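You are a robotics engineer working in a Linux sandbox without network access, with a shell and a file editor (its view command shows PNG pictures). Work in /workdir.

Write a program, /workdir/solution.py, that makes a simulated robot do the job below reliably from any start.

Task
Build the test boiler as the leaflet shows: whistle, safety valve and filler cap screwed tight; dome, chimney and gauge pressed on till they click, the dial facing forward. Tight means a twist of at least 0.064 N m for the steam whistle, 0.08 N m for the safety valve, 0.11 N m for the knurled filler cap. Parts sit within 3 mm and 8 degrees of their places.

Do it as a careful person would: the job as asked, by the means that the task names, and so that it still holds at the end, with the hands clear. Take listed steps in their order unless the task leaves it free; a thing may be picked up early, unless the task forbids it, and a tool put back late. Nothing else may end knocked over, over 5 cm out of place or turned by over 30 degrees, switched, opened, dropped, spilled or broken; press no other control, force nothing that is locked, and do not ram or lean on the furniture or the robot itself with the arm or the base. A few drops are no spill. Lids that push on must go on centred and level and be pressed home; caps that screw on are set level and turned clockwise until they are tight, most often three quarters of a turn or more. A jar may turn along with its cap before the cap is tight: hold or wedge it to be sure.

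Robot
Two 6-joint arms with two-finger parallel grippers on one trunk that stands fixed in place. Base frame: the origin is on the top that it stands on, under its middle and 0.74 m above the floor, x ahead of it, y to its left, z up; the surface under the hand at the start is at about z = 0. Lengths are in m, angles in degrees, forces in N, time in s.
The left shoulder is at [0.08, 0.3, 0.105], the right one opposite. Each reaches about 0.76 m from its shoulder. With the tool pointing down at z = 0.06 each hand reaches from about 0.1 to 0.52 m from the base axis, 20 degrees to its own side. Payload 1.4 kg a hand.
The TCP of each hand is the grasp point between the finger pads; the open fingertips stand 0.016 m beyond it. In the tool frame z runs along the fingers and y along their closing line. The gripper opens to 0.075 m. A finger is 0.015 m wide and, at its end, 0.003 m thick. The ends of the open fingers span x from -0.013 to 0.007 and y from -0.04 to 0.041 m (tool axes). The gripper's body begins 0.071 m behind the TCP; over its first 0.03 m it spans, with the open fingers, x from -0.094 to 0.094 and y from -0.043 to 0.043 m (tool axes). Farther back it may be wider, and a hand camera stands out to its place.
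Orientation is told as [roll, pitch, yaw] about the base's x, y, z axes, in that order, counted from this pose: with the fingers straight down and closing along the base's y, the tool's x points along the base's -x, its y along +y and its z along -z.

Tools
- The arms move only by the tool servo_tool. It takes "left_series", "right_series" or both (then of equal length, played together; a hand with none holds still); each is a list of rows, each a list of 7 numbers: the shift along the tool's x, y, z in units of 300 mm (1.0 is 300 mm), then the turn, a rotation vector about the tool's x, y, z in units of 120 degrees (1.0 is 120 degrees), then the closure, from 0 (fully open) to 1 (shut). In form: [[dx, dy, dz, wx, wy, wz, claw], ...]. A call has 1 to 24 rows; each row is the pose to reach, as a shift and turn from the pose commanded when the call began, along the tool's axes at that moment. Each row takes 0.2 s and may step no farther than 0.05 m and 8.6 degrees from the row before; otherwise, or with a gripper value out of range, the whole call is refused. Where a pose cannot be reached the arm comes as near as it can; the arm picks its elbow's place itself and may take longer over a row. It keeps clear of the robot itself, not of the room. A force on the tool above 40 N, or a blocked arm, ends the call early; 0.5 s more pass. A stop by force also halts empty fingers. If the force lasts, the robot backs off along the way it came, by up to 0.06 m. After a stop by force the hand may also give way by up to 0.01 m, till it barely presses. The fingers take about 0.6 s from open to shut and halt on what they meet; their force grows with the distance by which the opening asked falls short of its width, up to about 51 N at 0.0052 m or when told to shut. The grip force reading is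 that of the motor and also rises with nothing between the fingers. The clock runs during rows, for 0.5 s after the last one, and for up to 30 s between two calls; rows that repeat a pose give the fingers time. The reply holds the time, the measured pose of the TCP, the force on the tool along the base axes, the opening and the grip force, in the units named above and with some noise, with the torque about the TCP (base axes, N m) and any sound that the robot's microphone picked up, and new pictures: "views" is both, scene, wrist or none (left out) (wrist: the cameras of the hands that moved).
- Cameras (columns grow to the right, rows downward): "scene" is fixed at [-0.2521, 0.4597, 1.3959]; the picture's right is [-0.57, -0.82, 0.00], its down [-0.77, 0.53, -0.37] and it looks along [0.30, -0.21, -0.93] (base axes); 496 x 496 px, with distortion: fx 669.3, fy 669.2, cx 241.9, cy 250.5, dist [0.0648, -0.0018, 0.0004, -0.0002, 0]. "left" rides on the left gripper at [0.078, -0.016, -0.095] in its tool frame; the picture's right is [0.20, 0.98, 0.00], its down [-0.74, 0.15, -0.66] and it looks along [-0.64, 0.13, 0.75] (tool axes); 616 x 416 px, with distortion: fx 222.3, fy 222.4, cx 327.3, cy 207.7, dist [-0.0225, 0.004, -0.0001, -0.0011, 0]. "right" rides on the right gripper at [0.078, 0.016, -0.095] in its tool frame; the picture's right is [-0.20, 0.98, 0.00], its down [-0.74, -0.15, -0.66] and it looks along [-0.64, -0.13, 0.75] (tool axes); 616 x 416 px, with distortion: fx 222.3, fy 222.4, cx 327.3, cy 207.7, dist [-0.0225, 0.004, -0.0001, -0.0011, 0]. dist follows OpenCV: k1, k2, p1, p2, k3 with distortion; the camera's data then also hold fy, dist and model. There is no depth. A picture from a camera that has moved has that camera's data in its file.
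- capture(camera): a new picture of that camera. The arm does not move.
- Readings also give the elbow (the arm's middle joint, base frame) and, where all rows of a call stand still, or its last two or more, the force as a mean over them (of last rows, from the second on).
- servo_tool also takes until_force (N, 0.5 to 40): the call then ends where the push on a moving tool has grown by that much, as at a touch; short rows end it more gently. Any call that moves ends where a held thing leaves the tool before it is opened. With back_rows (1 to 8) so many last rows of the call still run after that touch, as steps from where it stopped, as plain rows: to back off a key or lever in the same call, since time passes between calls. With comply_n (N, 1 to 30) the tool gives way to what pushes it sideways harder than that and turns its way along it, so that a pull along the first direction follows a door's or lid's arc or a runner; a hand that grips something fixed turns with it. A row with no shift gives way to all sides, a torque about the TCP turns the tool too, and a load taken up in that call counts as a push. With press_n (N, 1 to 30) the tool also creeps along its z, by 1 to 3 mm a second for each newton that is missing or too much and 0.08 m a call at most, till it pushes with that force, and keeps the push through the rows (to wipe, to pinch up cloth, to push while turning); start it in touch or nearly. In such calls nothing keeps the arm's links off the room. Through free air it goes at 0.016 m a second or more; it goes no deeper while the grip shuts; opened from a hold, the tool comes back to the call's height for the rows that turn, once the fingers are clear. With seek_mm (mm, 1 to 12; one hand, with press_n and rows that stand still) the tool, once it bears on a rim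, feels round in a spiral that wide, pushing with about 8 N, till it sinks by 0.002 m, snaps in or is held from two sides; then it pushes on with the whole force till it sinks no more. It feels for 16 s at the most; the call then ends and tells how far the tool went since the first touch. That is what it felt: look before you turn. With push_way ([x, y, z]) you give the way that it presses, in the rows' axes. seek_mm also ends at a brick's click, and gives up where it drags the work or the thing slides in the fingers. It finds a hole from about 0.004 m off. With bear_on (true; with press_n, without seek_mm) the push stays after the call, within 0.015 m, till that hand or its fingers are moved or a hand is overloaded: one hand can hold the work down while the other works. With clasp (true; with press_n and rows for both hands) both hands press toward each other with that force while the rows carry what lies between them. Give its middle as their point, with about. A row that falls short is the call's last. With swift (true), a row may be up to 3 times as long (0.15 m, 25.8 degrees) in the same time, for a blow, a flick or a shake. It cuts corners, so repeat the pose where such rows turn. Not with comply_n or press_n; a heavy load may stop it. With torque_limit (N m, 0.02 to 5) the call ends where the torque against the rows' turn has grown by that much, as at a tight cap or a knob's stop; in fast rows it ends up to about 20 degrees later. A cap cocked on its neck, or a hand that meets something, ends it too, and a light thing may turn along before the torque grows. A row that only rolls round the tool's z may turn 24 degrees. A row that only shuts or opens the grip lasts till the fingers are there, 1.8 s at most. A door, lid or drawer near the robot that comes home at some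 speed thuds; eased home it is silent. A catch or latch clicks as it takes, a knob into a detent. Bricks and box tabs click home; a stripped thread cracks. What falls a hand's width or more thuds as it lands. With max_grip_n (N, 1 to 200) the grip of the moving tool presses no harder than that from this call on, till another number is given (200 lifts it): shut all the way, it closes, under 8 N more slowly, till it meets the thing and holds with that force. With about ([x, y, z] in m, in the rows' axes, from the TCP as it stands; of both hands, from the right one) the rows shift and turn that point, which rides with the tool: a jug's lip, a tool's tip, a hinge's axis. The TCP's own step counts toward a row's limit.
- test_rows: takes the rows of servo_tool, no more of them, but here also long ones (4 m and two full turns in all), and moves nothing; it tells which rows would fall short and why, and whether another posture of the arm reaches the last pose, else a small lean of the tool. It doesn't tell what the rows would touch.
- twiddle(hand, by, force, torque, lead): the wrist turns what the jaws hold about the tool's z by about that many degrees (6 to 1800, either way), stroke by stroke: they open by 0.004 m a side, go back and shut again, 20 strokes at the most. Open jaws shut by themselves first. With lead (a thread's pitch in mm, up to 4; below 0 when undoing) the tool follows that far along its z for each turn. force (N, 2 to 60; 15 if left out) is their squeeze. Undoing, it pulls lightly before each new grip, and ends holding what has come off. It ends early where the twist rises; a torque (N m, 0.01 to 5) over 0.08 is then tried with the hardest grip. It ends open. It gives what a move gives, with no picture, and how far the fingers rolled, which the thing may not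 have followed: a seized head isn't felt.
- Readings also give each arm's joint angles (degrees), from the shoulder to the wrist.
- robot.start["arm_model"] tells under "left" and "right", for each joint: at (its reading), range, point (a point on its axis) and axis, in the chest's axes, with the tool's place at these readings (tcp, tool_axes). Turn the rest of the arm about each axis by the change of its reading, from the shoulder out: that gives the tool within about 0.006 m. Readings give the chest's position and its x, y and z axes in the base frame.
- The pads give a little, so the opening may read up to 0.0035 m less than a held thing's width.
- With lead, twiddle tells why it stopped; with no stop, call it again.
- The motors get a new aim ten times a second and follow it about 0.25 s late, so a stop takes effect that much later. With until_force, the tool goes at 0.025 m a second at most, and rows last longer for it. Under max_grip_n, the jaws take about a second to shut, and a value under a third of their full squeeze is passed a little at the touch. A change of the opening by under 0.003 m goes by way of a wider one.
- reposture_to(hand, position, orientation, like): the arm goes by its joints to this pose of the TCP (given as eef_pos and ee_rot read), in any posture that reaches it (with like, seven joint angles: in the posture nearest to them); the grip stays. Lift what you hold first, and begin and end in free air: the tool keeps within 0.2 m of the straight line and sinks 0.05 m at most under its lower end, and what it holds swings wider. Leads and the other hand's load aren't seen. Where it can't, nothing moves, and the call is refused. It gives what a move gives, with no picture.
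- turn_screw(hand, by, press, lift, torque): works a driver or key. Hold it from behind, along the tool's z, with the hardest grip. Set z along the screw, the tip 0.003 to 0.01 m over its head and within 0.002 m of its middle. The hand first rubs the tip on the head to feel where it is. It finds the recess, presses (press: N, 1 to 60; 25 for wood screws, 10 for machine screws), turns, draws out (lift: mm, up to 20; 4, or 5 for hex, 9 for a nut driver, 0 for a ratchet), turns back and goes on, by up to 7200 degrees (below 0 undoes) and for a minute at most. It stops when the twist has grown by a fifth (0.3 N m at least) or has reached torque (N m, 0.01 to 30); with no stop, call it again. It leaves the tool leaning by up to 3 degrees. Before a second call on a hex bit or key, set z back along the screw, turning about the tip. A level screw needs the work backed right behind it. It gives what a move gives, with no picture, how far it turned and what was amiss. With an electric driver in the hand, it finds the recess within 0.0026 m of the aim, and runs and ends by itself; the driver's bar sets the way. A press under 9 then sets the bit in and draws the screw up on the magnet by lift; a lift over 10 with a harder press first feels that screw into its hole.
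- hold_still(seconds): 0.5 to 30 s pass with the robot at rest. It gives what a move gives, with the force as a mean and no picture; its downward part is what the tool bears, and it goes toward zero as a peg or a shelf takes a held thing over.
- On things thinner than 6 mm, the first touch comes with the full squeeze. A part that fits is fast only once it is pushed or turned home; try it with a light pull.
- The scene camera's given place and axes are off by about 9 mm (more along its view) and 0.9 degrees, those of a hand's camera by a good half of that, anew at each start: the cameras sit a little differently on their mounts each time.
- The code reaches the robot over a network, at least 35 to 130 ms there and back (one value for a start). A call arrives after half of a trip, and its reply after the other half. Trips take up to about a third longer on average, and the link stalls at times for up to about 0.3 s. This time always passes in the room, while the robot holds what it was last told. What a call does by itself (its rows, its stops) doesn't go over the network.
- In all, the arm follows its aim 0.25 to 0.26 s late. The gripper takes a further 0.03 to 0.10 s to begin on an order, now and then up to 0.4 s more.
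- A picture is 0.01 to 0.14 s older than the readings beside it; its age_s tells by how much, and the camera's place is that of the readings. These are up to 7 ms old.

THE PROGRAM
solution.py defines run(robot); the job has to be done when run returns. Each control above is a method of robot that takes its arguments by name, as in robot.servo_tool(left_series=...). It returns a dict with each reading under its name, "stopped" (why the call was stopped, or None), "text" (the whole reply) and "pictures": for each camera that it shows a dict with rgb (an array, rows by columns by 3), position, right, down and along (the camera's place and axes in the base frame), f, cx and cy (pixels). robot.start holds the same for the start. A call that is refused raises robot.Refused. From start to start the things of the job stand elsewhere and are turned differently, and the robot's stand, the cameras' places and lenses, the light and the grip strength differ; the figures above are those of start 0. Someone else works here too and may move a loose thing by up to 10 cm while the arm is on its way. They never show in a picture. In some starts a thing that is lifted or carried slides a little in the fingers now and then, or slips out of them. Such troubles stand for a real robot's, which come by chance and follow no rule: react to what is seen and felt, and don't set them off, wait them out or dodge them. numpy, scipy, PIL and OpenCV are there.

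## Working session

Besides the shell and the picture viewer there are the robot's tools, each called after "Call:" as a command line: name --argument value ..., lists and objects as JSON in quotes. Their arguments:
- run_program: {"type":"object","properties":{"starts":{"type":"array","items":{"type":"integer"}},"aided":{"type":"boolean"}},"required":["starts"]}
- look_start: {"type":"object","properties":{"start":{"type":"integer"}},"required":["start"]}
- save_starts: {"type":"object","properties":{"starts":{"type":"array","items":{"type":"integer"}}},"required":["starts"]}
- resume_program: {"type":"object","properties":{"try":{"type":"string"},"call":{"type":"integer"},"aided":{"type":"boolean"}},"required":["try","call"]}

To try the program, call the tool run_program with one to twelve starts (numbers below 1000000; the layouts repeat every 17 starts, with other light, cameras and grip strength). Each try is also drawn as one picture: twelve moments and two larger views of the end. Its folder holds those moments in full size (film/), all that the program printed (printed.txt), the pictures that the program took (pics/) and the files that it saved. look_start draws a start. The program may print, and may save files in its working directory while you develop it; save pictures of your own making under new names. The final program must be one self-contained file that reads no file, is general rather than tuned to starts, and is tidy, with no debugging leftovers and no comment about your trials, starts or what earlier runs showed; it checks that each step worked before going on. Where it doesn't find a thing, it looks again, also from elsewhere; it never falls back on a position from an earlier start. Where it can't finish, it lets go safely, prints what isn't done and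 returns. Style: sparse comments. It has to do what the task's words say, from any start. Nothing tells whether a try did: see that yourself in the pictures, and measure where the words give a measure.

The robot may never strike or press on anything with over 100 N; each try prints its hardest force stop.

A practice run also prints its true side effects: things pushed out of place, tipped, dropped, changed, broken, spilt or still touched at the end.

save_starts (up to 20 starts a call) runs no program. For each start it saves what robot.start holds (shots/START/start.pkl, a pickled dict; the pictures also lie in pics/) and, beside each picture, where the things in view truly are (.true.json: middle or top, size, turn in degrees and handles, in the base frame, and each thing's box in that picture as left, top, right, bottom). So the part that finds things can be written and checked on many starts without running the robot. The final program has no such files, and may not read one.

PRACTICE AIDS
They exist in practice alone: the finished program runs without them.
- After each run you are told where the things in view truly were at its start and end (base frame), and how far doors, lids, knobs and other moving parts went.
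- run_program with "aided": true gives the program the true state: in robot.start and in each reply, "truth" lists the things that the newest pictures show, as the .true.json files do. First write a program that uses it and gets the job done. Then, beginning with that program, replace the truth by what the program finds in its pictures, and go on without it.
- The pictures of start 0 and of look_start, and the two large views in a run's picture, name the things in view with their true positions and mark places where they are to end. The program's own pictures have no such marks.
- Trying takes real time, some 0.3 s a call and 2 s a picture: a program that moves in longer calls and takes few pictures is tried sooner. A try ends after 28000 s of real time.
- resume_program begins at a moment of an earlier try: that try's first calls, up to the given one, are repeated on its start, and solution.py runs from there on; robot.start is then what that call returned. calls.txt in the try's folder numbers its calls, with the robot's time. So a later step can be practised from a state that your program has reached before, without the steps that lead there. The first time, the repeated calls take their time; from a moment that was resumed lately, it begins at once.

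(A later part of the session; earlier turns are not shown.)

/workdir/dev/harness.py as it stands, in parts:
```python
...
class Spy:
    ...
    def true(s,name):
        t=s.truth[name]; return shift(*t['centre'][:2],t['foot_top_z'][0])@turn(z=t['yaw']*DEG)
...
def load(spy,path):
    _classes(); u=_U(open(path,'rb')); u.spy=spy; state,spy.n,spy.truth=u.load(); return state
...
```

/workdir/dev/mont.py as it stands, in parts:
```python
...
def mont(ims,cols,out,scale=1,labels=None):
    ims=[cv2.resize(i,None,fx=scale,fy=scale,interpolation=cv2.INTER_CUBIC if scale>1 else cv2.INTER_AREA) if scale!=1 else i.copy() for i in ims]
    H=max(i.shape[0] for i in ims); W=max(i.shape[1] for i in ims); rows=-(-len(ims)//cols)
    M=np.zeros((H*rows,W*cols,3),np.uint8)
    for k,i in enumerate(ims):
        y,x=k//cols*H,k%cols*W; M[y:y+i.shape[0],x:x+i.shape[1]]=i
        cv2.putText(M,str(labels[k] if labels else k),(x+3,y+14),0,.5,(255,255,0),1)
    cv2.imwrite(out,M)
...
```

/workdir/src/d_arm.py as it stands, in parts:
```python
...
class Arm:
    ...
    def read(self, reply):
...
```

```bash
cd /workdir && cat dev/harness.py dev/x12.py dev/dry.py dev/play.py dev/ed.py dev/mont.py dev/shorts.py dev/t6.py; ls runs; du -sh runs shots
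```

```text
# ---- dev harness
import pickle, time, sys
np.set_printoptions(suppress=True,linewidth=200,precision=2)
NAMES={'ceramic burner':'burner','copper boiler barrel':'barrel','steam whistle':'whistle','safety valve':'valve','knurled filler cap':'cap','brass steam dome':'dome','black chimney':'chimney','pressure gauge':'gauge','boiler firebox':'firebox','boiler leaflet':'leaflet'}
def vec(v): return (np.asarray(v)/spread(1,1)).round(2)
def slim(r,dt):
    r=dict(r,real=dt)
    if r.get('pictures'): r['pictures']={k:dict(p,rgb=cv2.imencode('.jpg',p['rgb'],[cv2.IMWRITE_JPEG_QUALITY,97,cv2.IMWRITE_JPEG_SAMPLING_FACTOR,cv2.IMWRITE_JPEG_SAMPLING_FACTOR_444])[1]) for k,p in r['pictures'].items()}
    return r
def fat(r):
    if r.get('pictures'): r=dict(r,pictures={k:dict(p,rgb=cv2.imdecode(p['rgb'],1) if p['rgb'].ndim<3 else p['rgb']) for k,p in r['pictures'].items()})
    return r
class Spy:
    def __init__(s,robot):
        s.robot=robot; s.start=robot.start; s.Refused=robot.Refused; s.n=0; s.log=[]; s.truth={}; s.note(robot.start); s.tag=''
    def note(s,r):
        for t in r.get('truth') or []:
            s.truth[NAMES.get(t['name'],t['name'])]=t
    def __getattr__(s,k):
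        if k.startswith('__'): raise AttributeError(k)
        f=getattr(s.robot,k)
        def call(**kw):
            t0=time.time(); r=f(**kw); s.n+=1; s.note(r); s.log.append((k,kw,slim(r,time.time()-t0),s.tag)); return r
        return call
    def true(s,name):
        t=s.truth[name]; return shift(*t['centre'][:2],t['foot_top_z'][0])@turn(z=t['yaw']*DEG)
    def dump(s): pickle.dump((s.start,s.log),open('log.pkl','wb'))
def overlay(arm,name=None,s=3,crop=None,gamma=.7):
    pic=arm.picture; view=inv(arm.camera.pose); items=[(t.shape,view@t.pose) for t in arm.world.things.values()]+[(arm.fingers(),inv(arm.camera.local))]
    im=cv2.resize((255*(pic.rgb[...,::-1]/255.)**gamma).astype(np.uint8),None,fx=s,fy=s,interpolation=cv2.INTER_CUBIC)
    for k,(m,T) in enumerate(items):
        o=Outline(pic,m,T,items[:k]+items[k+1:])
        for p in ((o.pixels[::2]+.5)*s-.5).round().astype(int): im[p[1]:p[1]+1+(s>3),p[0]:p[0]+1+(s>3)]=(0,255,0)
    if crop: im=im[crop[2]*s:crop[3]*s,crop[0]*s:crop[1]*s]
    if name: cv2.imwrite(name+'.png',im)
    return im
def fs(fits): return ' '.join('[%.2f n%d s%.1f%s]'%(f.score,f.count,getattr(f,'surprise',-1),(' g%.2f'%f.gain if hasattr(f,'gain') else '')+(' JOLT' if f.jolted else '')+('' if f.good else ' BAD')) for f in fits)
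class _P(pickle.Pickler):
    def persistent_id(s,o): return 'spy' if isinstance(o,Spy) else None
class _U(pickle.Unpickler):
    def persistent_load(s,k): return s.spy
def _classes():
    import types
    m=sys.modules.setdefault('solmod',types.ModuleType('solmod'))
    for k,v in list(globals().items()):
        if isinstance(v,type) and v.__module__ in (globals().get('__name__'),'builtins','solmod') and k in ('Shape','Picture','Outline','Fit','Thing','World','Chain','Arm','Job','Trouble','Part','Planner','Scout','Step','Side','Plan','Space','Swell','Stopped'):
            v.__module__='solmod'; setattr(m,k,v)
def save(spy,state,name):
    flush()
    _classes(); _P(open(name+'.ck','wb')).dump((state,spy.n,spy.truth)); LINES.append('checkpoint %s call %d'%(name,spy.n))
def load(spy,path):
    _classes(); u=_U(open(path,'rb')); u.spy=spy; state,spy.n,spy.truth=u.load(); return state
LINES=[]
def dbg(who,*a):
    arm=who if isinstance(who,Arm) else getattr(who,'arm',None)
    head='n%d t%.0f %s g%.1f F%s'%(arm.robot.n,arm.reply['time_s'],arm.name[0],arm.gap/MM,arm.force.round().astype(int)) if arm else ''
    LINES.append(' '.join(map(str,(head,)+a)))
    if arm: arm.robot.tag=a[0]
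def flush(): open('dbg.txt','w').write('\n'.join(LINES)+'\n')
def truly(rb,*ns): dbg(None,'TRUE',*['%s %s yaw %s tilt %s z %s |'%(n,rb.truth[n]['centre'],rb.truth[n]['yaw'],rb.truth[n]['tilt'],rb.truth[n]['foot_top_z']) for n in ns])
def aided_things(rb,job):
    w=job.world
    for n in SOLIDS:
        if n in rb.truth: w.things[n]=Thing(w,n,rb.true(n),spread((3,3,.2),(.05,.05,2)),ground='table' if n in('firebox','leaflet') else 'tray')
    job.works=[w.things['firebox']]
def aided_job(robot):
    rb=Spy(robot); job=Job(rb); aided_things(rb,job)
    return rb,job
def tru(s):
    rb=s.arm.robot; t=rb.truth.get(s.thing.name); b=rb.truth.get('firebox')
    if not t or not b: return ''
    B=shift(*b['centre'][:2],0)@turn(z=b['yaw']*DEG); seat=B@(PARTS[1].seat if s.part.base=='barrel' else EYE)@s.part.seat@turn(z=s.spin); mid=s.thing.shape.bounds.mean(0)
    est=apply(s.thing.pose,mid)
    if norm(est-apply(seat,mid))<.06: est=apply(seat@inv(s.seat()),est)
    return 'err%s tilt%d'%(((est-t['centre'])/MM).round(1),t['tilt'])
def extra(r):
    return [l for l in r['text'].split('\n') if not l.startswith(('left_','right_','chest','time_s','left joints','right joints','head pan','stops so far'))]
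VIEWS=[]
_spot=World.spot
def _spy_spot(self,picture,camera,thing,extras=(),**kw):
    fit=_spot(self,picture,camera,thing,extras,**kw); view=inv(camera.pose)
    VIEWS.append(dict(pic=picture,name=thing.name,T=fit.T,Tf=view@thing.pose,cam=camera.pose,ground=thing.ground,score=fit.score,n=camera.parent.robot.n if camera.parent else 0,held=isinstance(thing.parent,Arm),
        others=[(t.shape,view@t.pose) for t in self.things.values() if t is not thing]+list(extras)))
    return fit
#END HARNESS
def run(robot):
    t0=time.time(); rb=Spy(robot); job=Job(rb)
    try:
        job.survey(); aided_things(rb,job); save(rb,(job,None),'surveyed')
        for part in PARTS:
            s=job.plan(part); dbg(s,'PLAN',part.name,vec(untwist(s.grasp)),s.spin/DEG,'real %.0f'%(time.time()-t0))
            s.carry_out()
        job.park(job.working)
    except Trouble as e: print('trouble',e)
    finally: rb.dump(); flush(); print('real %.0f cpu %.0f'%(time.time()-t0,time.process_time()))
# ideal robot stub: checks the built program for reach and python errors (no real pictures)
import sys,pickle,copy,os,json,types,numpy as np
exec(open('/workdir/solution.py').read())
CUR={}
_init=Step.__init__
def _i(s,*a,**k): _init(s,*a,**k); CUR.update(step=s,strokes=0)
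Step.__init__=_i
World.spot=lambda s,*a,**k: types.SimpleNamespace(score=.5,count=100,surprise=1,jolted=False,good=True)
Arm.orient=lambda s,t:t.spin(.3)
_stroke=Step.stroke
def _s(s,a):
    _stroke(s,a); CUR['strokes']+=a; return .4 if CUR['strokes']>1440*DEG else .05
Step.stroke=_s
_lg=Step.let_go
def _l(s):
    s.arm.push=np.array([0,0,s.part.weight]); s.arm.move(s.target(0),free=False); _lg(s)
Step.let_go=_l
Arm.strain=lambda s,q:np.zeros(6)
save=lambda *a:None
class Rb:
    Refused=Exception
    def __init__(s,i):
        d='/workdir/shots/%s/'%i; s.start=pickle.load(open(d+'start.pkl','rb')); T={}
        for f in('scene','left','right'):
            for t in json.load(open(d+'pics/000_%s.true.json'%f))['things']: T[t['name']]=t
        s.start['truth']=list(T.values()); s.r=copy.deepcopy(s.start); del s.r['pictures']; s.k={h:Chain(s.start,h) for h in('left','right')}
        s.aim={h:np.array(s.r[h+'_joint angles'])[s.k[h].real]*DEG for h in s.k}; s.q=copy.deepcopy(s.aim); s.pics=0
    def servo_tool(s,**kw):
        for h,k in s.k.items():
            if h+'_series' in kw:
                T=k.forward(s.aim[h])[0]; assert len(kw[h+'_series'])<=24
                for row in kw[h+'_series']:
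                    q=k.inverse(T@twist(np.array(row[:6])*spread(300,120)),s.aim[h]); assert q is not None; s.aim[h]=q; s.q[h]=np.clip(s.q[h],q-DRAG,q+DRAG)
                T=k.forward(s.q[h])[0]; r=s.r; r[h+'_eef_pos']=T[:3,3].round(4); r[h+'_ee_rot']=Rotation.from_matrix((T@DOWN)[:3,:3]).as_euler('xyz',degrees=True).round(1)
                q=np.zeros(7); q[k.real]=(s.q[h]/DEG).round(1); r[h+'_joint angles']=q; r[h+'_finger_gap']=.075*(1-row[6]) if row[6]<1 else CUR['step'].width-MM
                r['time_s']+=.5+.2*len(kw[h+'_series']); r['text']='heard: snap'; r['stopped']=None
        return dict(s.r)
    def capture(s,camera):
        p=dict(s.start['pictures'][camera]); p['rgb']=p['rgb']*0; s.pics+=1; return dict(pictures={camera:p})
    def test_rows(s,**kw): return dict(text='ok')
os.chdir('/tmp')
for i in sys.argv[1:]:
    LINES.clear(); rb=Rb(i); run(rb); print(i,'dry ok t%.0f pics %d'%(rb.r['time_s'],rb.pics),[l.split(' F')[1].split('] ',1)[1] for l in LINES if 'corner [' in l or 'sweep' in l],'|',[l for l in LINES if 'PLAN' in l][-1][:60])
# replays a run's logged replies through a program (the run's own tail with the current src); usage: play(run, tail)
import os,pickle,glob
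exec(open('/workdir/dev/sfit.py').read())
class Playback:
    Refused=Exception
    def __init__(s,run): s.start,s.log=pickle.load(open(f'/workdir/runs/{run}/log.pkl','rb')); s.k=0
    def __getattr__(s,name):
        def call(**kw):
            if name=='test_rows': return dict(text='ok')
            k=s.k
            if name=='capture':
                while k<len(s.log) and s.log[k][0]!='capture': k+=1
                if k>=len(s.log): raise EOFError
                r=[e[2] for e in s.log[:k] if 'left_ee_rot' in e[2]]
                if r and k>s.k:
                    for a in ARMS: a.read(r[-1])
                s.k=k+1; return fat(s.log[k][2])
            while k<len(s.log) and s.log[k][0]=='test_rows': k+=1
            if k>=len(s.log): raise EOFError
            if s.log[k][0]=='capture': return [e[2] for e in s.log[:k] if 'left_ee_rot' in e[2]][-1]
            s.k=k+1; return s.log[k][2]
        return call
ARMS=[]
_read=Arm.read
def _r(s,reply):
    if s not in ARMS: ARMS.append(s)
    _read(s,reply)
Arm.read=_r
def play(r):
    src=open(f'/workdir/runs/{r}/solution.py').read(); exec(src[src.rindex('#END HARNESS'):] if '#END HARNESS' in src else src[src.rindex('World.spot=_spy_spot')+20:] if 'World.spot=_spy_spot' in src else src[src.rindex('def run(robot)'):],globals()); cwd=os.getcwd(); os.chdir('/tmp'); ARMS.clear(); VIEWS.clear(); LINES.clear(); World.spot=_spy_spot
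    try: run(Playback(r))
    except (EOFError,Trouble) as e: print('ended',repr(e))
    os.chdir(cwd); return list(VIEWS)
def sub(f,a,b):
    f='/workdir/'+f; s=open(f).read(); assert s.count(a)==1,(f,a,s.count(a)); open(f,'w').write(s.replace(a,b))
def cut(f,a,b,new):
    f='/workdir/'+f; s=open(f).read(); assert s.count(a)==1,(f,a,s.count(a)); i=s.index(a); j=s.index(b,i+1) if b else len(s); open(f,'w').write(s[:i]+new+s[j:])
import cv2,numpy as np
def mont(ims,cols,out,scale=1,labels=None):
    ims=[cv2.resize(i,None,fx=scale,fy=scale,interpolation=cv2.INTER_CUBIC if scale>1 else cv2.INTER_AREA) if scale!=1 else i.copy() for i in ims]
    H=max(i.shape[0] for i in ims); W=max(i.shape[1] for i in ims); rows=-(-len(ims)//cols)
    M=np.zeros((H*rows,W*cols,3),np.uint8)
    for k,i in enumerate(ims):
        y,x=k//cols*H,k%cols*W; M[y:y+i.shape[0],x:x+i.shape[1]]=i
        cv2.putText(M,str(labels[k] if labels else k),(x+3,y+14),0,.5,(255,255,0),1)
    cv2.imwrite(out,M)
def zoom(rgb,x0,x1,y0,y1,s=3,gamma=1.,grid=20):
    im=(255*(rgb[y0:y1,x0:x1,::-1]/255.)**gamma).astype(np.uint8)
    im=cv2.resize(im,None,fx=s,fy=s,interpolation=cv2.INTER_CUBIC)
    if grid:
      for x in range(-(-x0//grid)*grid,x1,grid):
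        cv2.putText(im,str(x),(int((x-x0+.5)*s)-10,im.shape[0]-3),0,.35,(0,255,255))
        for y in range(-(-y0//grid)*grid,y1,grid): cv2.circle(im,(int((x-x0+.5)*s),int((y-y0+.5)*s)),1,(0,255,0),-1)
      for y in range(-(-y0//grid)*grid,y1,grid): cv2.putText(im,str(y),(0,int((y-y0+.5)*s)+4),0,.35,(0,255,255))
    return im
import pickle,sys,re
st,log=pickle.load(open(f'/workdir/runs/{sys.argv[1]}/log.pkl','rb'))
for i,(k,kw,r,t) in enumerate(log):
    if k in('capture','test_rows'): continue
    ex=[l for l in r['text'].split('\n') if not l.startswith(('left_','right_','chest','time_s','left joints','right joints','head pan','stops so far'))]
    if ex:
        h=kw.get('hand') or ('left' if 'left_series' in kw else 'right'); print(i+1,k,t,len(kw.get(h+'_series',[])),r[h+'_joint angles'],' '.join(ex)[:400])
exec(open('/workdir/dev/t1.py').read().split("if __name__")[0])
import json
def offline(i):
    d='/workdir/shots/%s/'%i; st=pickle.load(open(d+'start.pkl','rb')); T={}
    for f in('scene','left','right'):
        for t in json.load(open(d+'pics/000_%s.true.json'%f))['things']: T[t['name']]=t
    st['truth']=list(T.values()); return aided_job(Fake(st))
if __name__=='__main__':
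  for i in map(int,sys.argv[1:]):
    rb,job=offline(i); out=[]; t0=time.time()
    for part in PARTS:
        if part.name not in job.things: out.append(part.name+' unseen'); continue
        th=job.things[part.name]; seat=job.things[part.base].pose@part.seat; p=choose(job.arms,part,th,seat); spin=0
        if p is None: out.append(part.name+' NONE')
        else:
            g=seat@turn(z=p.spin)@p.grasp; spin=p.spin; e=Rotation.from_matrix((inv(p.contact)@p.grasp)[:3,:3]).as_rotvec()[1]
            out.append('%s %s h%d l%d b%d w%d'%(part.name,p.arm.name[0],round(heading(g)/DEG),round(e/DEG),round(np.arcsin(p.contact[2,1])/DEG),p.side.width/MM))
        th.local=seat@turn(z=spin)
    print(i,' | '.join(out),'%.0fs'%(time.time()-t0))
002_start5
004_start0
005_start0
006_start0
007_start0
008_start0
009_start0
010_start0
011_start0
012_start0
013_start0
013_start5
014_start5
015_start5
016_start0
017_start0
018_start17
019_start0
020_start0
020_start5
021_start0
022_start0
023_start0
024_start0
024_start5
025_start0
025_start11
025_start13
025_start2
025_start5
025_start8
026_start34
026_start35
026_start37
026_start39
026_start41
026_start44
026_start48
026_start50
3.4G	runs
104M	shots
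```

```bash
cd /workdir
cat runs/026_start44/dbg.txt | cut -c1-220; cat runs/026_start34/dbg.txt | cut -c1-260 | head -20; ls runs/026_start44 runs/026_start44/pics | head -40; df -h . | tail -1
```

```text
n2 t3 l g74.9 F[ 3 -1  1] travelled [ 0.2 -0.4 -0.1 -0.3  0.2  0.2]
n5 t7 l g74.9 F[-1  3 -2] travelled [ 0.1 -0.3  0.1 -0.1  0.  -1.7]
n9 t13 l g74.9 F[2 2 1] travelled [-0.6 -0.8  0.4 -0.3 -1.4  1.3]
n13 t18 r g75.2 F[ 2 -1  0] travelled [ 0.2 -0.  -0.4  0.1  1.3  0.5]
n16 t21 r g75.2 F[ 0 -2 -1] travelled [-0.  -0.3 -0.3  0.1  0.2 -0.1]
n20 t27 r g75.2 F[ 2 -3  1] travelled [ 0.3 -0.4  0.3 -0.3 -1.5  0.3]
checkpoint surveyed call 21
n21 t27 r g75.2 F[ 2 -3  1] PLAN burner [  0.    0.   23.5 180.   -0.    0. ] 0.0 real 23
n26 t39 r g48.1 F[-2 -4 -1] travelled [-0.6  0.3 -0.1  0.2  0.6  0.2]
n27 t39 r g48.1 F[-2 -4 -1] sight [0.40 n612 s1.3 g0.01] [ -1.34 -12.4   45.55   0.79  -0.31  -2.78] err[ 0.5 -0.   0. ] tilt0
n29 t42 r g48.1 F[ 0 -1  2] sight [0.40 n682 s1.1 g0.00] [-4.13  5.26 12.98 -1.17 -1.01 -1.02] err[ 0.5 -0.   0. ] tilt0
n31 t44 r g48.1 F[0 1 2] sight [0.42 n655 s1.4 g0.09 JOLT] [-1.86  6.14  0.38 -1.39 -0.56 -0.34] err[-2.8  1.4  0.1] tilt0
n34 t51 r g48.1 F[0 0 0] sight [0.43 n719 s2.2 g0.02] [ 0.65  3.18 -1.93 -0.49 -0.11 -0.13] err[-2.   1.5  0.1] tilt0
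n36 t53 r g29.4 F[ 0 -2  0] held [0.42 n672 s1.0] [ 1.08 -0.14 -2.31 -0.19 -0.45  0.  ] err[-1.7  1.6  0.1] tilt0 swell 0.003
checkpoint burner_held call 37
n40 t62 r g29.4 F[0 0 2] travelled [-0.2 -1.1  0.3 -0.2 -0.3 -0. ]
n41 t62 r g29.4 F[0 0 2] look [0.55 n978 s2.6] [0.48 n670 s0.6 g-0.00] off [-0.71  1.94 27.46  0.85  0.72 -1.27] err[-0.2  1.  -0.5] tilt1 hand [ 1.2  -0.13 -2.5  -0.19 -0.21  0.02]
n43 t64 r g29.4 F[1 1 1] look [0.55 n1014 s2.3] [0.49 n670 s0.6 g-0.01] off [ 0.85 -0.32 22.38 -0.06 -0.24 -0.27] err[-0.3  1.6 -0.6] tilt2 hand [ 1.28 -0.12 -2.58 -0.19 -0.2   0.02]
n45 t67 r g29.4 F[ 0 -1  1] look [0.52 n1026 s1.9] [0.48 n670 s0.8 g-0.00] off [ 0.86 -0.54  8.01  0.06 -0.08 -0.06] err[ 0.5  1.5 -1. ] tilt2 hand [ 1.32 -0.12 -2.63 -0.19 -0.18  0.02]
n47 t73 r g29.4 F[ 1 -1 -1] look [0.53 n982 s2.5] [0.49 n669 s0.8 g0.00] off [ 0.28 -1.26  6.96 -0.23 -0.1  -0.  ] err[-0.2  0.1 -0. ] tilt2 hand [ 1.4  -0.11 -2.74 -0.19 -0.13  0.02]
n47 t73 r g29.4 F[ 1 -1 -1] align [-0.28  1.26  0.15  0.23  0.1   0.  ]
n49 t79 r g29.4 F[-1  1 -1] look [0.51 n1003 s1.1] [0.49 n670 s0.7 g-0.00] off [-0.47  0.37  7.75 -0.01  0.14  0.19] err[ 0.4  0.8 -0.2] tilt2 hand [ 1.4  -0.11 -2.75 -0.19 -0.12  0.03]
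n49 t79 r g29.4 F[-1  1 -1] align [ 0.47 -0.37 -0.65  0.01 -0.14 -0.19]
n51 t84 r g29.4 F[0 0 0] look [0.52 n1009 s2.1] [0.47 n669 s0.8 g0.00] off [-0.33 -0.01  7.17  0.04  0.17 -0.19] err[-0.   0.7  0.2] tilt2 hand [ 1.45 -0.1  -2.78 -0.19 -0.12  0.03]
n51 t84 r g29.4 F[0 0 0] align [ 0.33  0.01 -0.07 -0.04 -0.17  0.19]
n52 t87 r g29.4 F[-1  2  9] lowered [-0.46  0.56  2.78  0.1   0.11  0.12]
n53 t87 r g29.4 F[-1  2  9] look [0.51 n1001 s2.8] [0.48 n670 s1.0 g-0.00] off [-0.3  -0.13  3.17  0.02  0.11  0.07] err[-0.1  0.7 -0.8] tilt2 hand [ 1.53 -0.09 -2.92 -0.19 -0.1   0.03]
n56 t91 r g37.5 F[ 0  1 -2] look [0.52 n1100 s2.7] [0.48 n627 s3.8 g0.06] off [ 1.67 -0.61  3.02 -0.35 -0.11 -0.02] err[-0.6 -1.3  3. ] tilt0 hand 
n2 t3 l g74.9 F[ 2 -1  1] travelled [ 0.2 -0.1 -0.  -0.3  0.2  0.3]
n5 t7 l g74.9 F[-1  2 -2] travelled [ 0.1 -0.  -0.2  0.2 -0.2 -1.6]
n9 t13 l g74.9 F[1 1 1] travelled [-0.8 -0.5  0.1 -0.   0.2  1.1]
n12 t16 r g75.0 F[2 0 2] travelled [ 0.5 -0.3 -0.1 -0.1  0.2  0.3]
n15 t20 r g75.0 F[-1 -2 -1] travelled [-0.  -0.4  0.1 -0.2 -0.3 -0. ]
n19 t25 r g74.9 F[4 5 1] STOP ['the right forearm leant on something, up to 46 N', 'hardest press of base, trunk or arm so far: 45 N', 'stopped in row 3 (right hand): the arm was blocked (forearm on something outside); the commanded pose is now the measured on
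n22 t32 r g74.9 F[6 8 0] STOP ['the right forearm leant on something, up to 46 N', 'hardest press of base, trunk or arm so far: 45 N', 'stopped in row 4 (right hand): the arm was blocked (forearm on something outside); the commanded pose is now the measured on
n25 t39 r g74.9 F[0 1 0] STOP ['the right forearm leant on something, up to 56 N', 'hardest press of base, trunk or arm so far: 56 N', 'stopped in row 4 (right hand): the arm was blocked (forearm on something outside); the commanded pose is now the measured on
runs/026_start44:
burner_held.ck
calls.txt
dbg.txt
film
film.png
log.pkl
pics
printed.txt
solution.py
surveyed.ck

runs/026_start44/pics:
000_left.json
000_left.png
000_right.json
000_right.png
000_scene.json
000_scene.png
003_left.json
003_left.png
007_left.json
007_left.png
012_left.json
012_left.png
016_right.json
016_right.png
020_right.json
020_right.png
025_right.json
025_right.png
033_right.json
033_right.png
035_right.json
035_right.png
037_right.json
037_right.png
042_right.json
042_right.png
044_right.json
/dev/vda        252G  5.3G   76G   7% /
```

```bash
cd /workdir && python3 - <<'E'
import json,glob
for i in range(17):
    T={}
    for f in('scene','left','right'):
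        j=json.load(open(f'shots/{i}/pics/000_{f}.true.json'))
        for t in j['things']: T.setdefault(t['name'],[t,[]])[1].append(f[0])
    if i in(0,5): 
        for k,(t,s) in T.items(): print('   ',k,t['centre'],t['size'],t['yaw'],s)
    print(i,' '.join('%s(%.0f,%.0f,%d)%s'%(k.split()[-1][:5],t['centre'][0]*1000,t['centre'][1]*1000,t['yaw'],''.join(s)) for k,(t,s) in sorted(T.items())))
E
```

```text
    ceramic burner [0.133, 0.445, 0.012] [0.054, 0.03, 0.016] -90.0 ['s', 'l', 'r']
    copper boiler barrel [0.207, 0.495, 0.042] [0.21, 0.057, 0.076] -90.0 ['s', 'l', 'r']
    steam whistle [0.141, -0.021, 0.024] [0.014, 0.016, 0.039] -95.0 ['s', 'l', 'r']
    safety valve [0.136, -0.087, 0.02] [0.016, 0.018, 0.032] -95.0 ['s', 'l', 'r']
    knurled filler cap [0.131, -0.153, 0.014] [0.022, 0.022, 0.019] -95.0 ['s', 'l', 'r']
    brass steam dome [0.217, -0.027, 0.018] [0.03, 0.03, 0.028] -95.0 ['s', 'l', 'r']
    black chimney [0.211, -0.093, 0.04] [0.028, 0.028, 0.072] -95.0 ['s', 'l', 'r']
    pressure gauge [0.206, -0.159, 0.027] [0.032, 0.018, 0.045] -95.0 ['s', 'l', 'r']
    boiler leaflet [0.427, 0.205, 0.133] [0.42, 0.193, 0.265] -90.0 ['s', 'l', 'r']
    boiler firebox [0.185, 0.195, 0.03] [0.27, 0.104, 0.06] -90.0 ['s', 'l', 'r']
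    shallow cream tray [0.175, 0.495, 0.007] [0.27, 0.17, 0.013] -90.0 ['s', 'l', 'r']
    shallow white tray [0.174, -0.09, 0.007] [0.22, 0.17, 0.013] -95.0 ['s', 'l', 'r']Traceback (most recent call last):
  File "<stdin>", line 8, in <module>
KeyError: 'size'
```

View /workdir/start0/pics/000_scene.png

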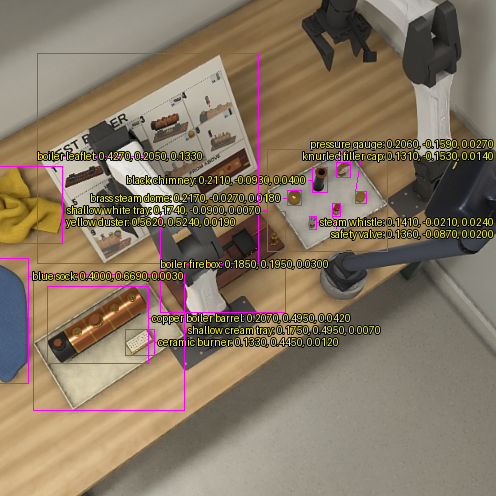

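```bash
cd /workdir && python3 - <<'E'
import json,glob
for i in range(17):
    T={}
    for f in('scene','left','right'):
        j=json.load(open(f'shots/{i}/pics/000_{f}.true.json'))
        for t in j['things']: T.setdefault(t['name'],[t,[]])[1].append(f[0])
    print(i,' '.join('%s(%.0f,%.0f,%s)%s'%(k.split()[-1][:5],t['centre'][0]*1000,t['centre'][1]*1000,int(t.get('yaw',999)),''.join(s)) for k,(t,s) in sorted(T.items()) if 'centre' in t))
    j=json.load(open(f'shots/{i}/pics/000_scene.json')); print('     cam',j['position'],j.get('f'),j.get('width'),j.get('height'))
E
```

```text
0 chimn(211,-93,-95)slr sock(400,669,999)slr fireb(185,195,-90)slr leafl(427,205,-90)slr dome(217,-27,-95)slr burne(133,445,-90)slr barre(207,495,-90)slr cap(131,-153,-95)slr gauge(206,-159,-95)slr valve(136,-87,-95)slr tray(175,495,-90)slr tray(174,-90,-95)slr whist(141,-21,-95)slr duste(562,524,999)slr
     cam [-0.2521, 0.4597, 1.3959] 669.3 None None
1 chimn(213,-105,-90)slr sock(400,669,999)slr fireb(185,195,-90)slr leafl(452,172,-80)slr dome(213,-39,-90)slr burne(133,445,-90)slr barre(207,495,-90)slr cap(137,-171,-90)slr gauge(213,-171,-90)slr valve(137,-105,-90)slr tray(175,495,-90)slr tray(175,-105,-90)slr whist(137,-39,-90)slr duste(562,524,999)slr
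     cam [-0.2648, -0.0615, 1.4083] 669.3 None None
2 chimn(211,-125,-100)slr sock(400,669,999)slr fireb(185,195,-90)slr leafl(438,175,-98)slr dome(222,-60,-100)slr burne(133,445,-90)slr barre(207,495,-90)slr cap(125,-176,-100)slr gauge(199,-190,-100)slr valve(136,-111,-100)slr tray(175,495,-90)slr tray(173,-118,-100)slr whist(147,-46,-100)slr duste(562,524,999)slr
     cam [-0.4723, -0.3422, 0.7335] 491.9 None None
3 chimn(213,-105,-90)slr sock(400,669,999)slr fireb(185,195,-90)slr leafl(405,199,-88)slr dome(213,-39,-90)slr burne(133,445,-90)slr barre(207,495,-90)slr cap(137,-171,-90)slr gauge(213,-171,-90)slr valve(137,-105,-90)slr tray(175,495,-90)slr tray(175,-105,-90)slr whist(137,-39,-90)slr duste(562,524,999)slr
     cam [-0.396, -0.4411, 0.7077] 546.8 None None
4 chimn(213,-105,-90)slr sock(400,669,999)slr fireb(185,195,-90)slr leafl(414,161,-99)slr dome(213,-39,-90)slr burne(133,445,-90)slr barre(207,495,-90)slr cap(137,-171,-90)slr gauge(213,-171,-90)slr valve(137,-105,-90)slr tray(175,495,-90)slr tray(175,-105,-90)slr whist(137,-39,-90)slr duste(562,524,999)slr
     cam [-0.5067, -0.3166, 1.2185] 669.3 None None
5 chimn(213,-518,-112)slr sock(400,269,999)ssllrr fireb(185,-205,-90)slr dome(238,-457,-112)slr burne(135,43,-92)slr barre(211,90,-92)slr cap(118,-551,-112)slr gauge(188,-580,-112)slr valve(142,-490,-112)slr tray(179,92,-92)slr tray(178,-504,-112)slr whist(167,-429,-112)slr duste(562,124,999)slr
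     cam [-0.1036, -0.0232, 0.6076] 250.4 None None
6 chimn(213,-105,-90)slr sock(400,669,999)slr fireb(185,195,-90)slr leafl(452,176,-93)slr dome(213,-39,-90)slr burne(133,445,-90)slr barre(207,495,-90)slr cap(137,-171,-90)slr gauge(213,-171,-90)slr valve(137,-105,-90)slr tray(175,495,-90)slr tray(175,-105,-90)slr whist(137,-39,-90)slr duste(562,524,999)slr
     cam [-0.1112, 0.0645, 1.1051] 437.4 None None
7 chimn(213,-505,-90)slr sock(400,269,999)ssllrr fireb(185,-205,-90)slr dome(213,-439,-90)slr burne(120,44,-94)slr barre(197,89,-94)slr cap(137,-571,-90)slr gauge(213,-571,-90)slr valve(137,-505,-90)slr tray(166,91,-94)slr tray(175,-505,-90)slr whist(137,-439,-90)slr duste(562,124,999)slr
     cam [-0.086, -0.0298, 0.6245] 206.1 None None
8 chimn(213,-112,-91)slr sock(400,669,999)slr fireb(185,195,-90)slr leafl(450,193,-104)slr dome(214,-46,-91)slr burne(133,445,-90)slr barre(207,495,-90)slr cap(136,-178,-91)slr gauge(212,-178,-91)slr valve(137,-112,-91)slr tray(175,495,-90)slr tray(175,-112,-91)slr whist(138,-46,-91)slr duste(562,524,999)slr
     cam [-0.261, 0.3565, 1.4105] 669.3 None None
9 chimn(213,-113,-88)slr sock(400,669,999)slr fireb(185,195,-90)slr leafl(413,177,-99)slr dome(211,-47,-88)slr burne(133,445,-90)slr barre(207,495,-90)slr cap(139,-181,-88)slr gauge(215,-179,-88)slr valve(137,-115,-88)slr tray(175,495,-90)slr tray(175,-114,-88)slr whist(135,-49,-88)slr duste(562,524,999)slr
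     cam [-0.4077, -0.3005, 0.8221] 489.1 None None
10 chimn(214,-535,-96)slr sock(400,269,999)ssllrr fireb(185,-205,-90)slr dome(221,-469,-96)slr burne(133,45,-90)slr barre(207,95,-90)slr cap(132,-593,-96)slr gauge(208,-601,-96)slr valve(139,-527,-96)slr tray(175,95,-90)slr tray(176,-531,-96)slr whist(145,-462,-96)slr duste(562,124,999)slr
     cam [0.0636, 0.516, 0.8668] 514.6 None None
11 chimn(211,-526,-115)slr sock(400,269,999)ssllrr fireb(185,-205,-90)slr dome(239,-466,-115)slr burne(133,45,-90)slr barre(207,95,-90)slr cap(114,-553,-115)slr gauge(183,-586,-115)slr valve(142,-493,-115)slr tray(175,95,-90)slr tray(177,-510,-115)slr whist(170,-434,-115)slr duste(562,124,999)slr
     cam [-0.1804, 0.7636, 1.0711] 669.3 None None
12 chimn(213,-528,-102)slr sock(400,269,999)ssllrr fireb(185,-205,-90)slr dome(227,-464,-102)slr burne(133,45,-90)slr barre(207,95,-90)slr cap(125,-577,-102)slr gauge(200,-593,-102)slr tray(175,95,-90)slr tray(176,-520,-102)slr whist(153,-448,-102)slr duste(562,124,999)slr
     cam [-0.102, -0.0273, 0.6098] 210.3 None None
13 chimn(213,-105,-90)slr sock(400,669,999)slr fireb(185,195,-90)slr leafl(433,188,-93)slr dome(213,-39,-90)slr burne(133,445,-90)slr barre(207,495,-90)slr cap(137,-171,-90)slr gauge(213,-171,-90)slr valve(137,-105,-90)slr tray(175,495,-90)slr tray(175,-105,-90)slr whist(137,-39,-90)slr duste(562,524,999)slr
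     cam [-0.1587, 0.3391, 1.0758] 509.9 None None
14 chimn(211,-129,-91)slr sock(400,669,999)slr fireb(185,195,-90)slr leafl(441,172,-82)slr dome(212,-63,-91)slr burne(133,445,-90)slr barre(207,495,-90)slr cap(135,-195,-91)slr gauge(210,-195,-91)slr valve(135,-129,-91)slr tray(175,495,-90)slr tray(173,-129,-91)slr whist(136,-63,-91)slr duste(562,524,999)slr
     cam [-0.1078, 0.0265, 1.1006] 435.8 None None
15 chimn(214,-528,-102)slr sock(400,269,999)ssllrr fireb(185,-205,-90)slr dome(228,-464,-102)slr burne(133,45,-90)slr barre(207,95,-90)slr cap(126,-578,-102)slr gauge(201,-593,-102)slr valve(140,-513,-102)slr tray(175,95,-90)slr tray(177,-521,-102)slr whist(153,-448,-102)slr duste(562,124,999)slr
     cam [-0.1006, -0.0259, 0.6104] 205.8 None None
16 chimn(214,-89,-101)slr sock(400,669,999)slr fireb(185,195,-90)slr leafl(429,171,-98)slr dome(227,-25,-101)slr burne(133,445,-90)slr barre(207,495,-90)slr cap(127,-139,-101)slr gauge(202,-154,-101)slr valve(140,-75,-101)slr tray(175,495,-90)slr tray(177,-82,-101)slr whist(152,-10,-101)slr duste(562,524,999)slr
     cam [-0.1486, -0.0135, 1.084] 396.3 None None
```

```bash
cd /workdir && cat > /tmp/m.py <<'E'
exec(open('/workdir/dev/mont.py').read())
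ims=[cv2.imread(f'/workdir/shots/{i}/pics/000_scene.png') for i in range(17)]
ims=[cv2.resize(i,None,fx=400/max(i.shape[:2]),fy=400/max(i.shape[:2]),interpolation=cv2.INTER_AREA) for i in ims]
mont(ims,5,'/workdir/v/a.png')
E
python3 /tmp/m.py
```

```text
(no output)
```

View /workdir/v/a.png

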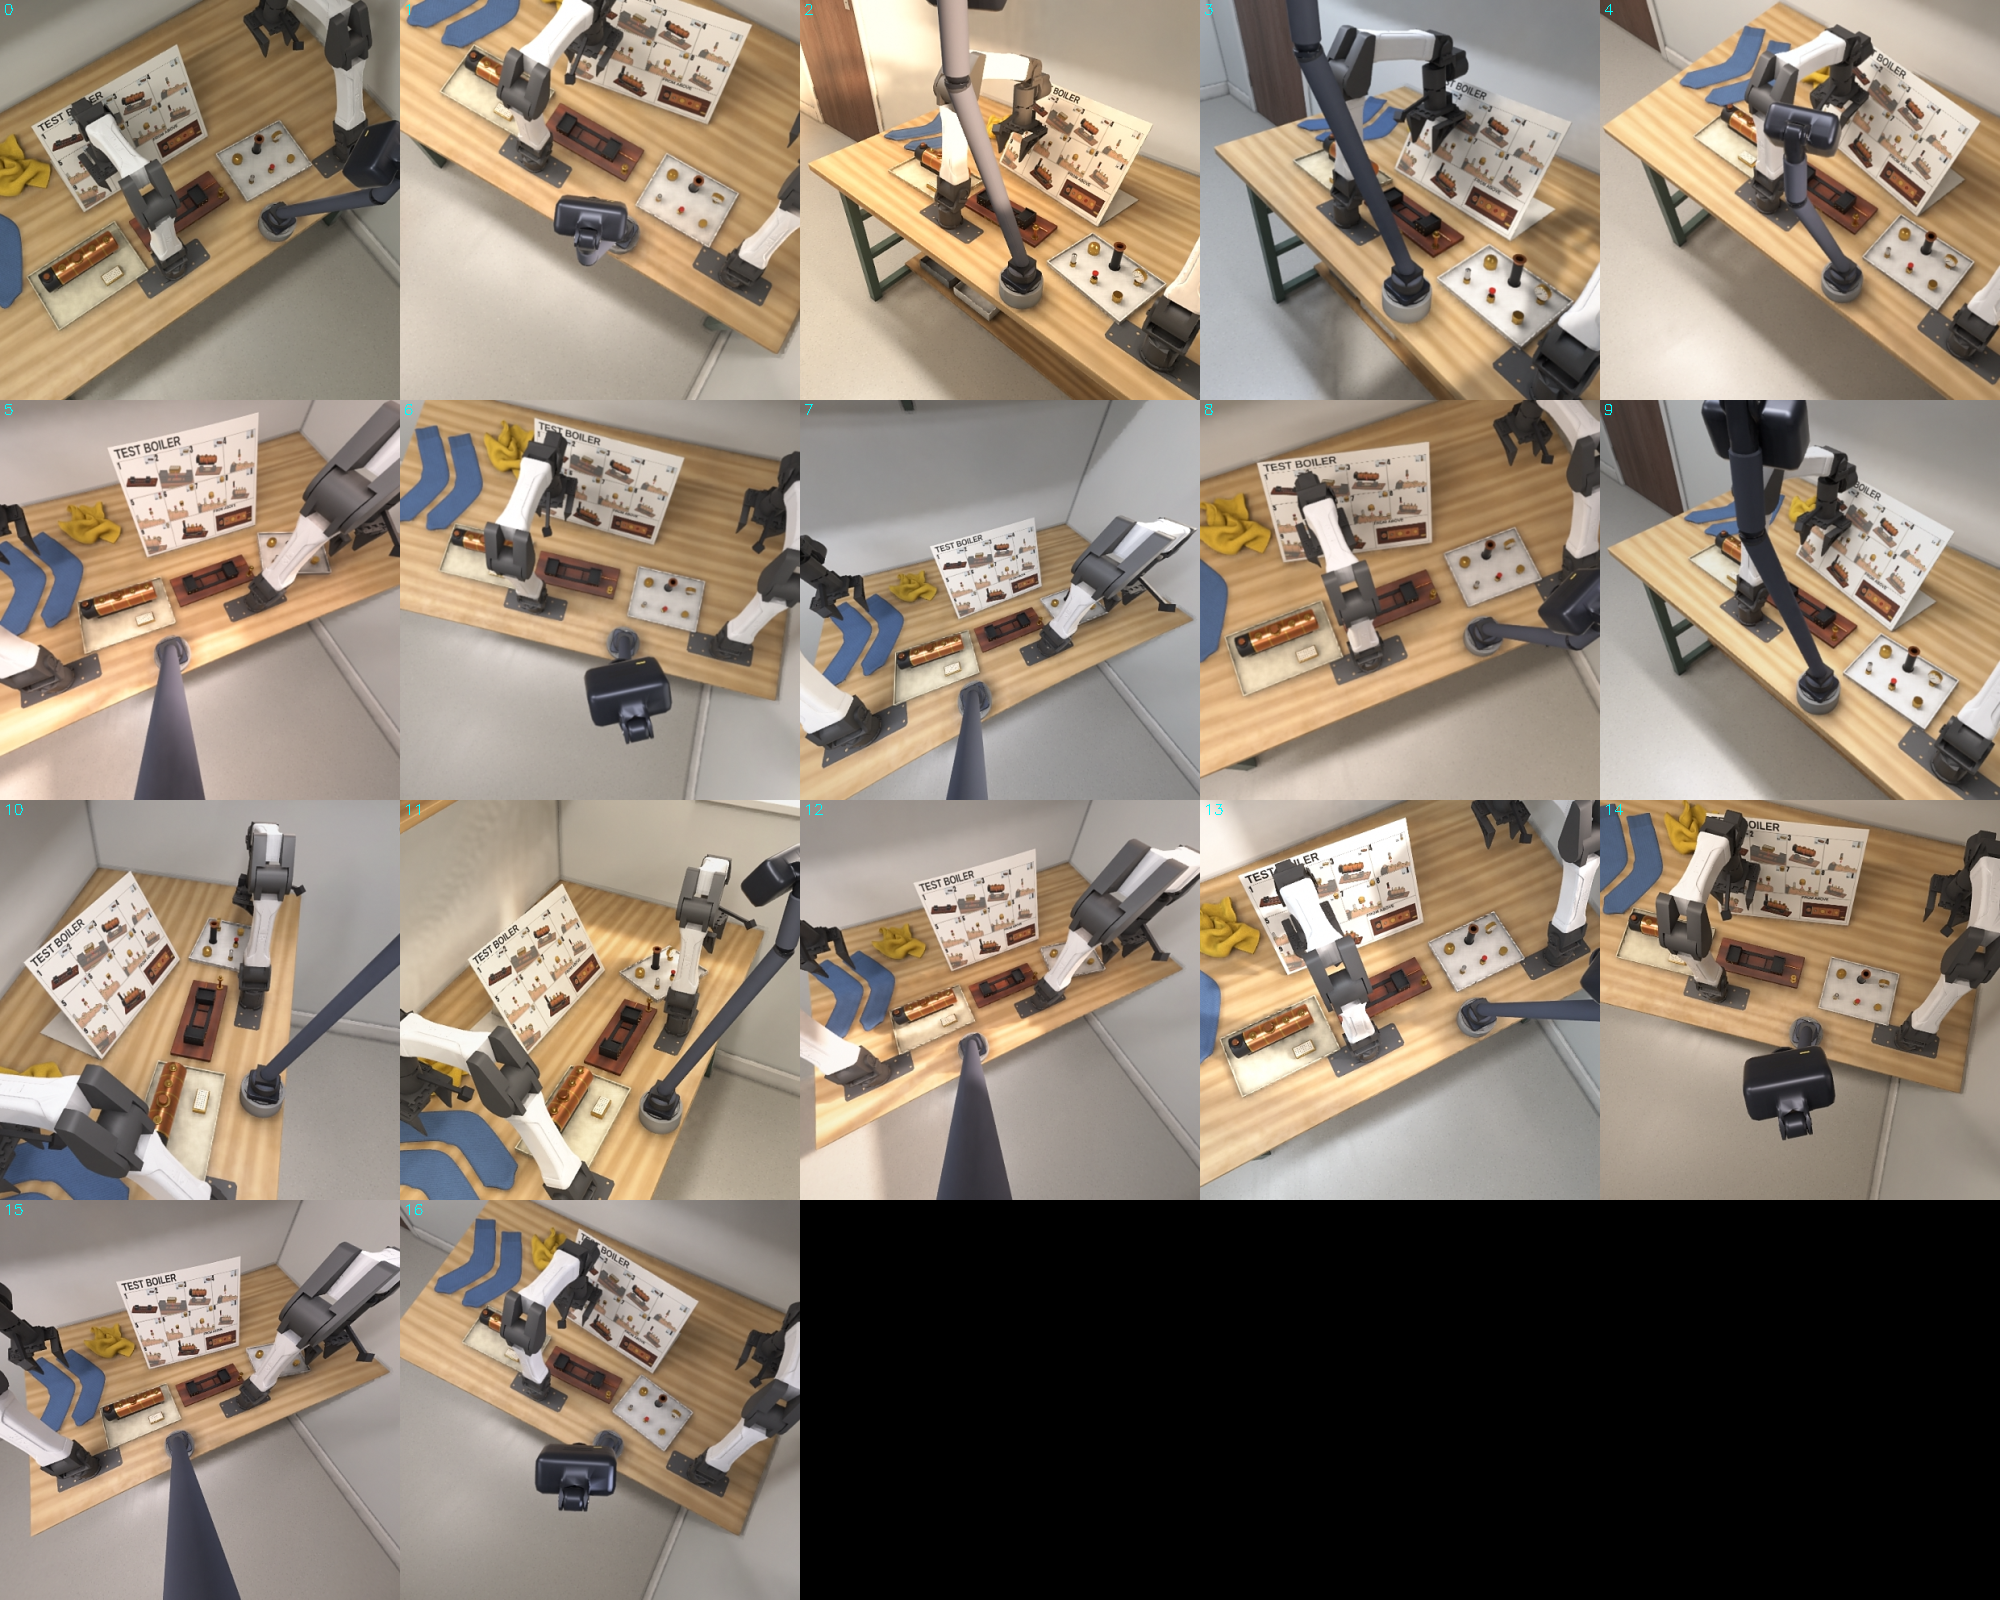

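```bash
cd /workdir && python3 - <<'E'
import json,glob,pickle
j=json.load(open(f'shots/5/pics/000_scene.true.json'))
print(j.keys())
for t in j['things']: print(t)
for i in (0,5,7,10,1):
    s=pickle.load(open(f'shots/{i}/start.pkl','rb')); print(i,[ (k,s[k]) for k in s if 'eef' in k or 'joint' in k or 'rot' in k])
print(s['arm_model']['left'])
E
```

```text
dict_keys(['time_s', 'things'])
{'name': 'ceramic burner', 'centre': [0.135, 0.043, 0.012], 'size': [0.054, 0.03, 0.016], 'yaw': -92.0, 'tilt': 0, 'foot_top_z': [0.004, 0.02], 'box': [167, 262, 193, 281]}
{'name': 'copper boiler barrel', 'centre': [0.211, 0.09, 0.042], 'size': [0.21, 0.057, 0.076], 'yaw': -92.0, 'tilt': 0, 'foot_top_z': [0.004, 0.08], 'box': [99, 224, 195, 273]}
{'name': 'steam whistle', 'centre': [0.167, -0.429, 0.024], 'size': [0.014, 0.016, 0.039], 'yaw': -112.0, 'tilt': 0, 'foot_top_z': [0.004, 0.043], 'box': [336, 192, 345, 202]}
{'name': 'safety valve', 'centre': [0.142, -0.49, 0.02], 'size': [0.016, 0.018, 0.032], 'yaw': -112.0, 'tilt': 0, 'foot_top_z': [0.004, 0.036]}
{'name': 'knurled filler cap', 'centre': [0.118, -0.551, 0.014], 'size': [0.022, 0.022, 0.019], 'yaw': -112.0, 'tilt': 0, 'foot_top_z': [0.004, 0.023], 'box': [384, 193, 396, 204]}
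{'name': 'brass steam dome', 'centre': [0.238, -0.457, 0.018], 'size': [0.03, 0.03, 0.028], 'yaw': -112.0, 'tilt': 0, 'foot_top_z': [0.004, 0.032], 'box': [330, 170, 343, 183]}
{'name': 'black chimney', 'centre': [0.213, -0.518, 0.04], 'size': [0.028, 0.028, 0.072], 'yaw': -112.0, 'tilt': 0, 'foot_top_z': [0.004, 0.076]}
{'name': 'pressure gauge', 'centre': [0.188, -0.58, 0.027], 'size': [0.032, 0.018, 0.045], 'yaw': -112.0, 'tilt': 0, 'foot_top_z': [0.004, 0.049]}
{'name': 'blue sock', 'centre': [0.4, 0.269, 0.003], 'corners': [[0.223, 0.317, 0.006], [0.233, 0.26, 0.005], [0.594, 0.284, 0.003], [0.557, 0.35, 0.006]], 'top_z': 0.01, 'own_corners': [[0.219, 0.313, 0.006], [0.394, 0.185, 0.002], [0.594, 0.284, 0.003], [0.557, 0.35, 0.006]], 'lies_open': 1.0, 'neck': [0.372, 0.281, 0.002], 'box': [29, 162, 103, 283]}
{'name': 'blue sock', 'centre': [0.4, 0.386, 0.003], 'corners': [[0.222, 0.434, 0.006], [0.233, 0.377, 0.005], [0.594, 0.401, 0.003], [0.557, 0.467, 0.006]], 'top_z': 0.01, 'own_corners': [[0.219, 0.43, 0.006], [0.394, 0.302, 0.002], [0.594, 0.401, 0.003], [0.557, 0.467, 0.006]], 'lies_open': 1.0, 'neck': [0.372, 0.398, 0.002], 'box': [-9, 174, 57, 293]}
{'name': 'shallow white tray', 'centre': [0.178, -0.504, 0.007], 'size': [0.22, 0.17, 0.013], 'yaw': -112.0, 'tilt': 0, 'foot_top_z': [0.0, 0.013], 'box': [318, 163, 412, 217]}
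{'name': 'yellow duster', 'centre': [0.562, 0.124, 0.019], 'corners': [[0.485, 0.149, 0.007], [0.496, 0.028, 0.013], [0.647, 0.06, 0.019], [0.603, 0.225, 0.015]], 'top_z': 0.056, 'own_corners': [[0.654, 0.187, 0.015], [0.647, 0.08, 0.003], [0.454, 0.065, 0.005], [0.603, 0.225, 0.015]], 'lies_open': 0.3, 'box': [71, 124, 149, 178]}
{'name': 'shallow cream tray', 'centre': [0.179, 0.092, 0.007], 'size': [0.27, 0.17, 0.013], 'yaw': -92.0, 'tilt': 0, 'foot_top_z': [0.0, 0.013], 'box': [94, 218, 219, 316]}
{'name': 'boiler firebox', 'centre': [0.185, -0.205, 0.03], 'size': [0.27, 0.104, 0.06], 'yaw': -90.0, 'tilt': 0, 'foot_top_z': [0.0, 0.06], 'box': [210, 191, 316, 257]}
0 [('left_eef_pos', [0.3067, 0.2924, 0.1171]), ('left_ee_rot', [-1.1, 0.0, 0.5]), ('left_joint angles', [0.8, 4.1, 0.0, 102.2, 73.7, 88.9, 1.3]), ('right_eef_pos', [0.4006, -0.2928, 0.1226]), ('right_ee_rot', [1.1, 0.2, -0.5]), ('right_joint angles', [0.5, 25.5, 0.0, 73.8, 80.8, 88.9, 1.1])]
5 [('left_eef_pos', [0.3991, 0.2924, 0.1181]), ('left_ee_rot', [-1.0, 0.0, 0.3]), ('left_joint angles', [0.7, 24.9, 0.0, 75.6, 79.4, 89.0, 0.9]), ('right_eef_pos', [0.0673, -0.5702, 0.1157]), ('right_ee_rot', [1.1, 0.4, -1.4]), ('right_joint angles', [-79.2, 1.9, 0.0, 104.8, 74.4, 90.1, -77.8])]
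7 [('left_eef_pos', [0.4004, 0.292, 0.1245]), ('left_ee_rot', [-1.2, -0.3, 0.5]), ('left_joint angles', [0.6, 25.1, 0.0, 73.9, 80.7, 88.9, 1.1]), ('right_eef_pos', [0.0676, -0.5703, 0.1198]), ('right_ee_rot', [1.0, 0.3, -1.3]), ('right_joint angles', [-79.2, 1.8, 0.0, 104.0, 75.2, 90.1, -77.8])]
10 [('left_eef_pos', [0.4, 0.2927, 0.1136]), ('left_ee_rot', [-1.0, -0.1, 0.5]), ('left_joint angles', [0.6, 25.0, 0.0, 76.6, 78.3, 89.0, 1.1]), ('right_eef_pos', [0.0675, -0.5698, 0.1159]), ('right_ee_rot', [1.1, 0.2, -1.5]), ('right_joint angles', [-79.2, 1.9, 0.0, 104.8, 74.4, 90.0, -77.8])]
1 [('left_eef_pos', [0.3066, 0.2928, 0.1437]), ('left_ee_rot', [-1.0, 0.3, 0.3]), ('left_joint angles', [0.8, 4.3, 0.0, 95.9, 80.0, 89.0, 1.0]), ('right_eef_pos', [0.4004, -0.2919, 0.1224]), ('right_ee_rot', [1.3, 0.1, -0.7]), ('right_joint angles', [0.5, 25.4, 0.0, 73.9, 80.7, 88.7, 1.2])]
{'at': [0.76, 4.3, 0.0, 95.91, 80.04, 88.97, 1.02], 'range': [[-148.0, 173.0], [-88.0, 118.0], [0.0, 0.0], [2.0, 175.0], [-88.0, 88.0], [2.0, 178.0], [-118.0, 118.0]], 'point': [[0.06, 0.3, -0.0409], [0.08, 0.2997, 0.0], [0.08, 0.2997, 0.0], [0.0998, 0.2994, 0.2633], [0.3515, 0.2961, 0.2789], [0.3907, 0.2956, 0.2047], [0.3511, 0.2955, 0.1696]], 'axis': [[0.0, 0.0, -1.0], [0.0133, 0.9999, 0.0], [0.0, 0.0, 0.0], [0.0133, 0.9999, 0.0], [0.0133, 0.9999, 0.0], [0.9999, -0.0133, -0.0043], [0.0045, 0.018, 0.9998]], 'slides': [False, False, False, False, False, False, False], 'tcp': [0.3065, 0.2929, 0.0388], 'tool_axes': [[-1.0, -0.0044, 0.0046], [-0.0045, 0.9998, -0.0179], [-0.0045, -0.018, -0.9998]]}
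```

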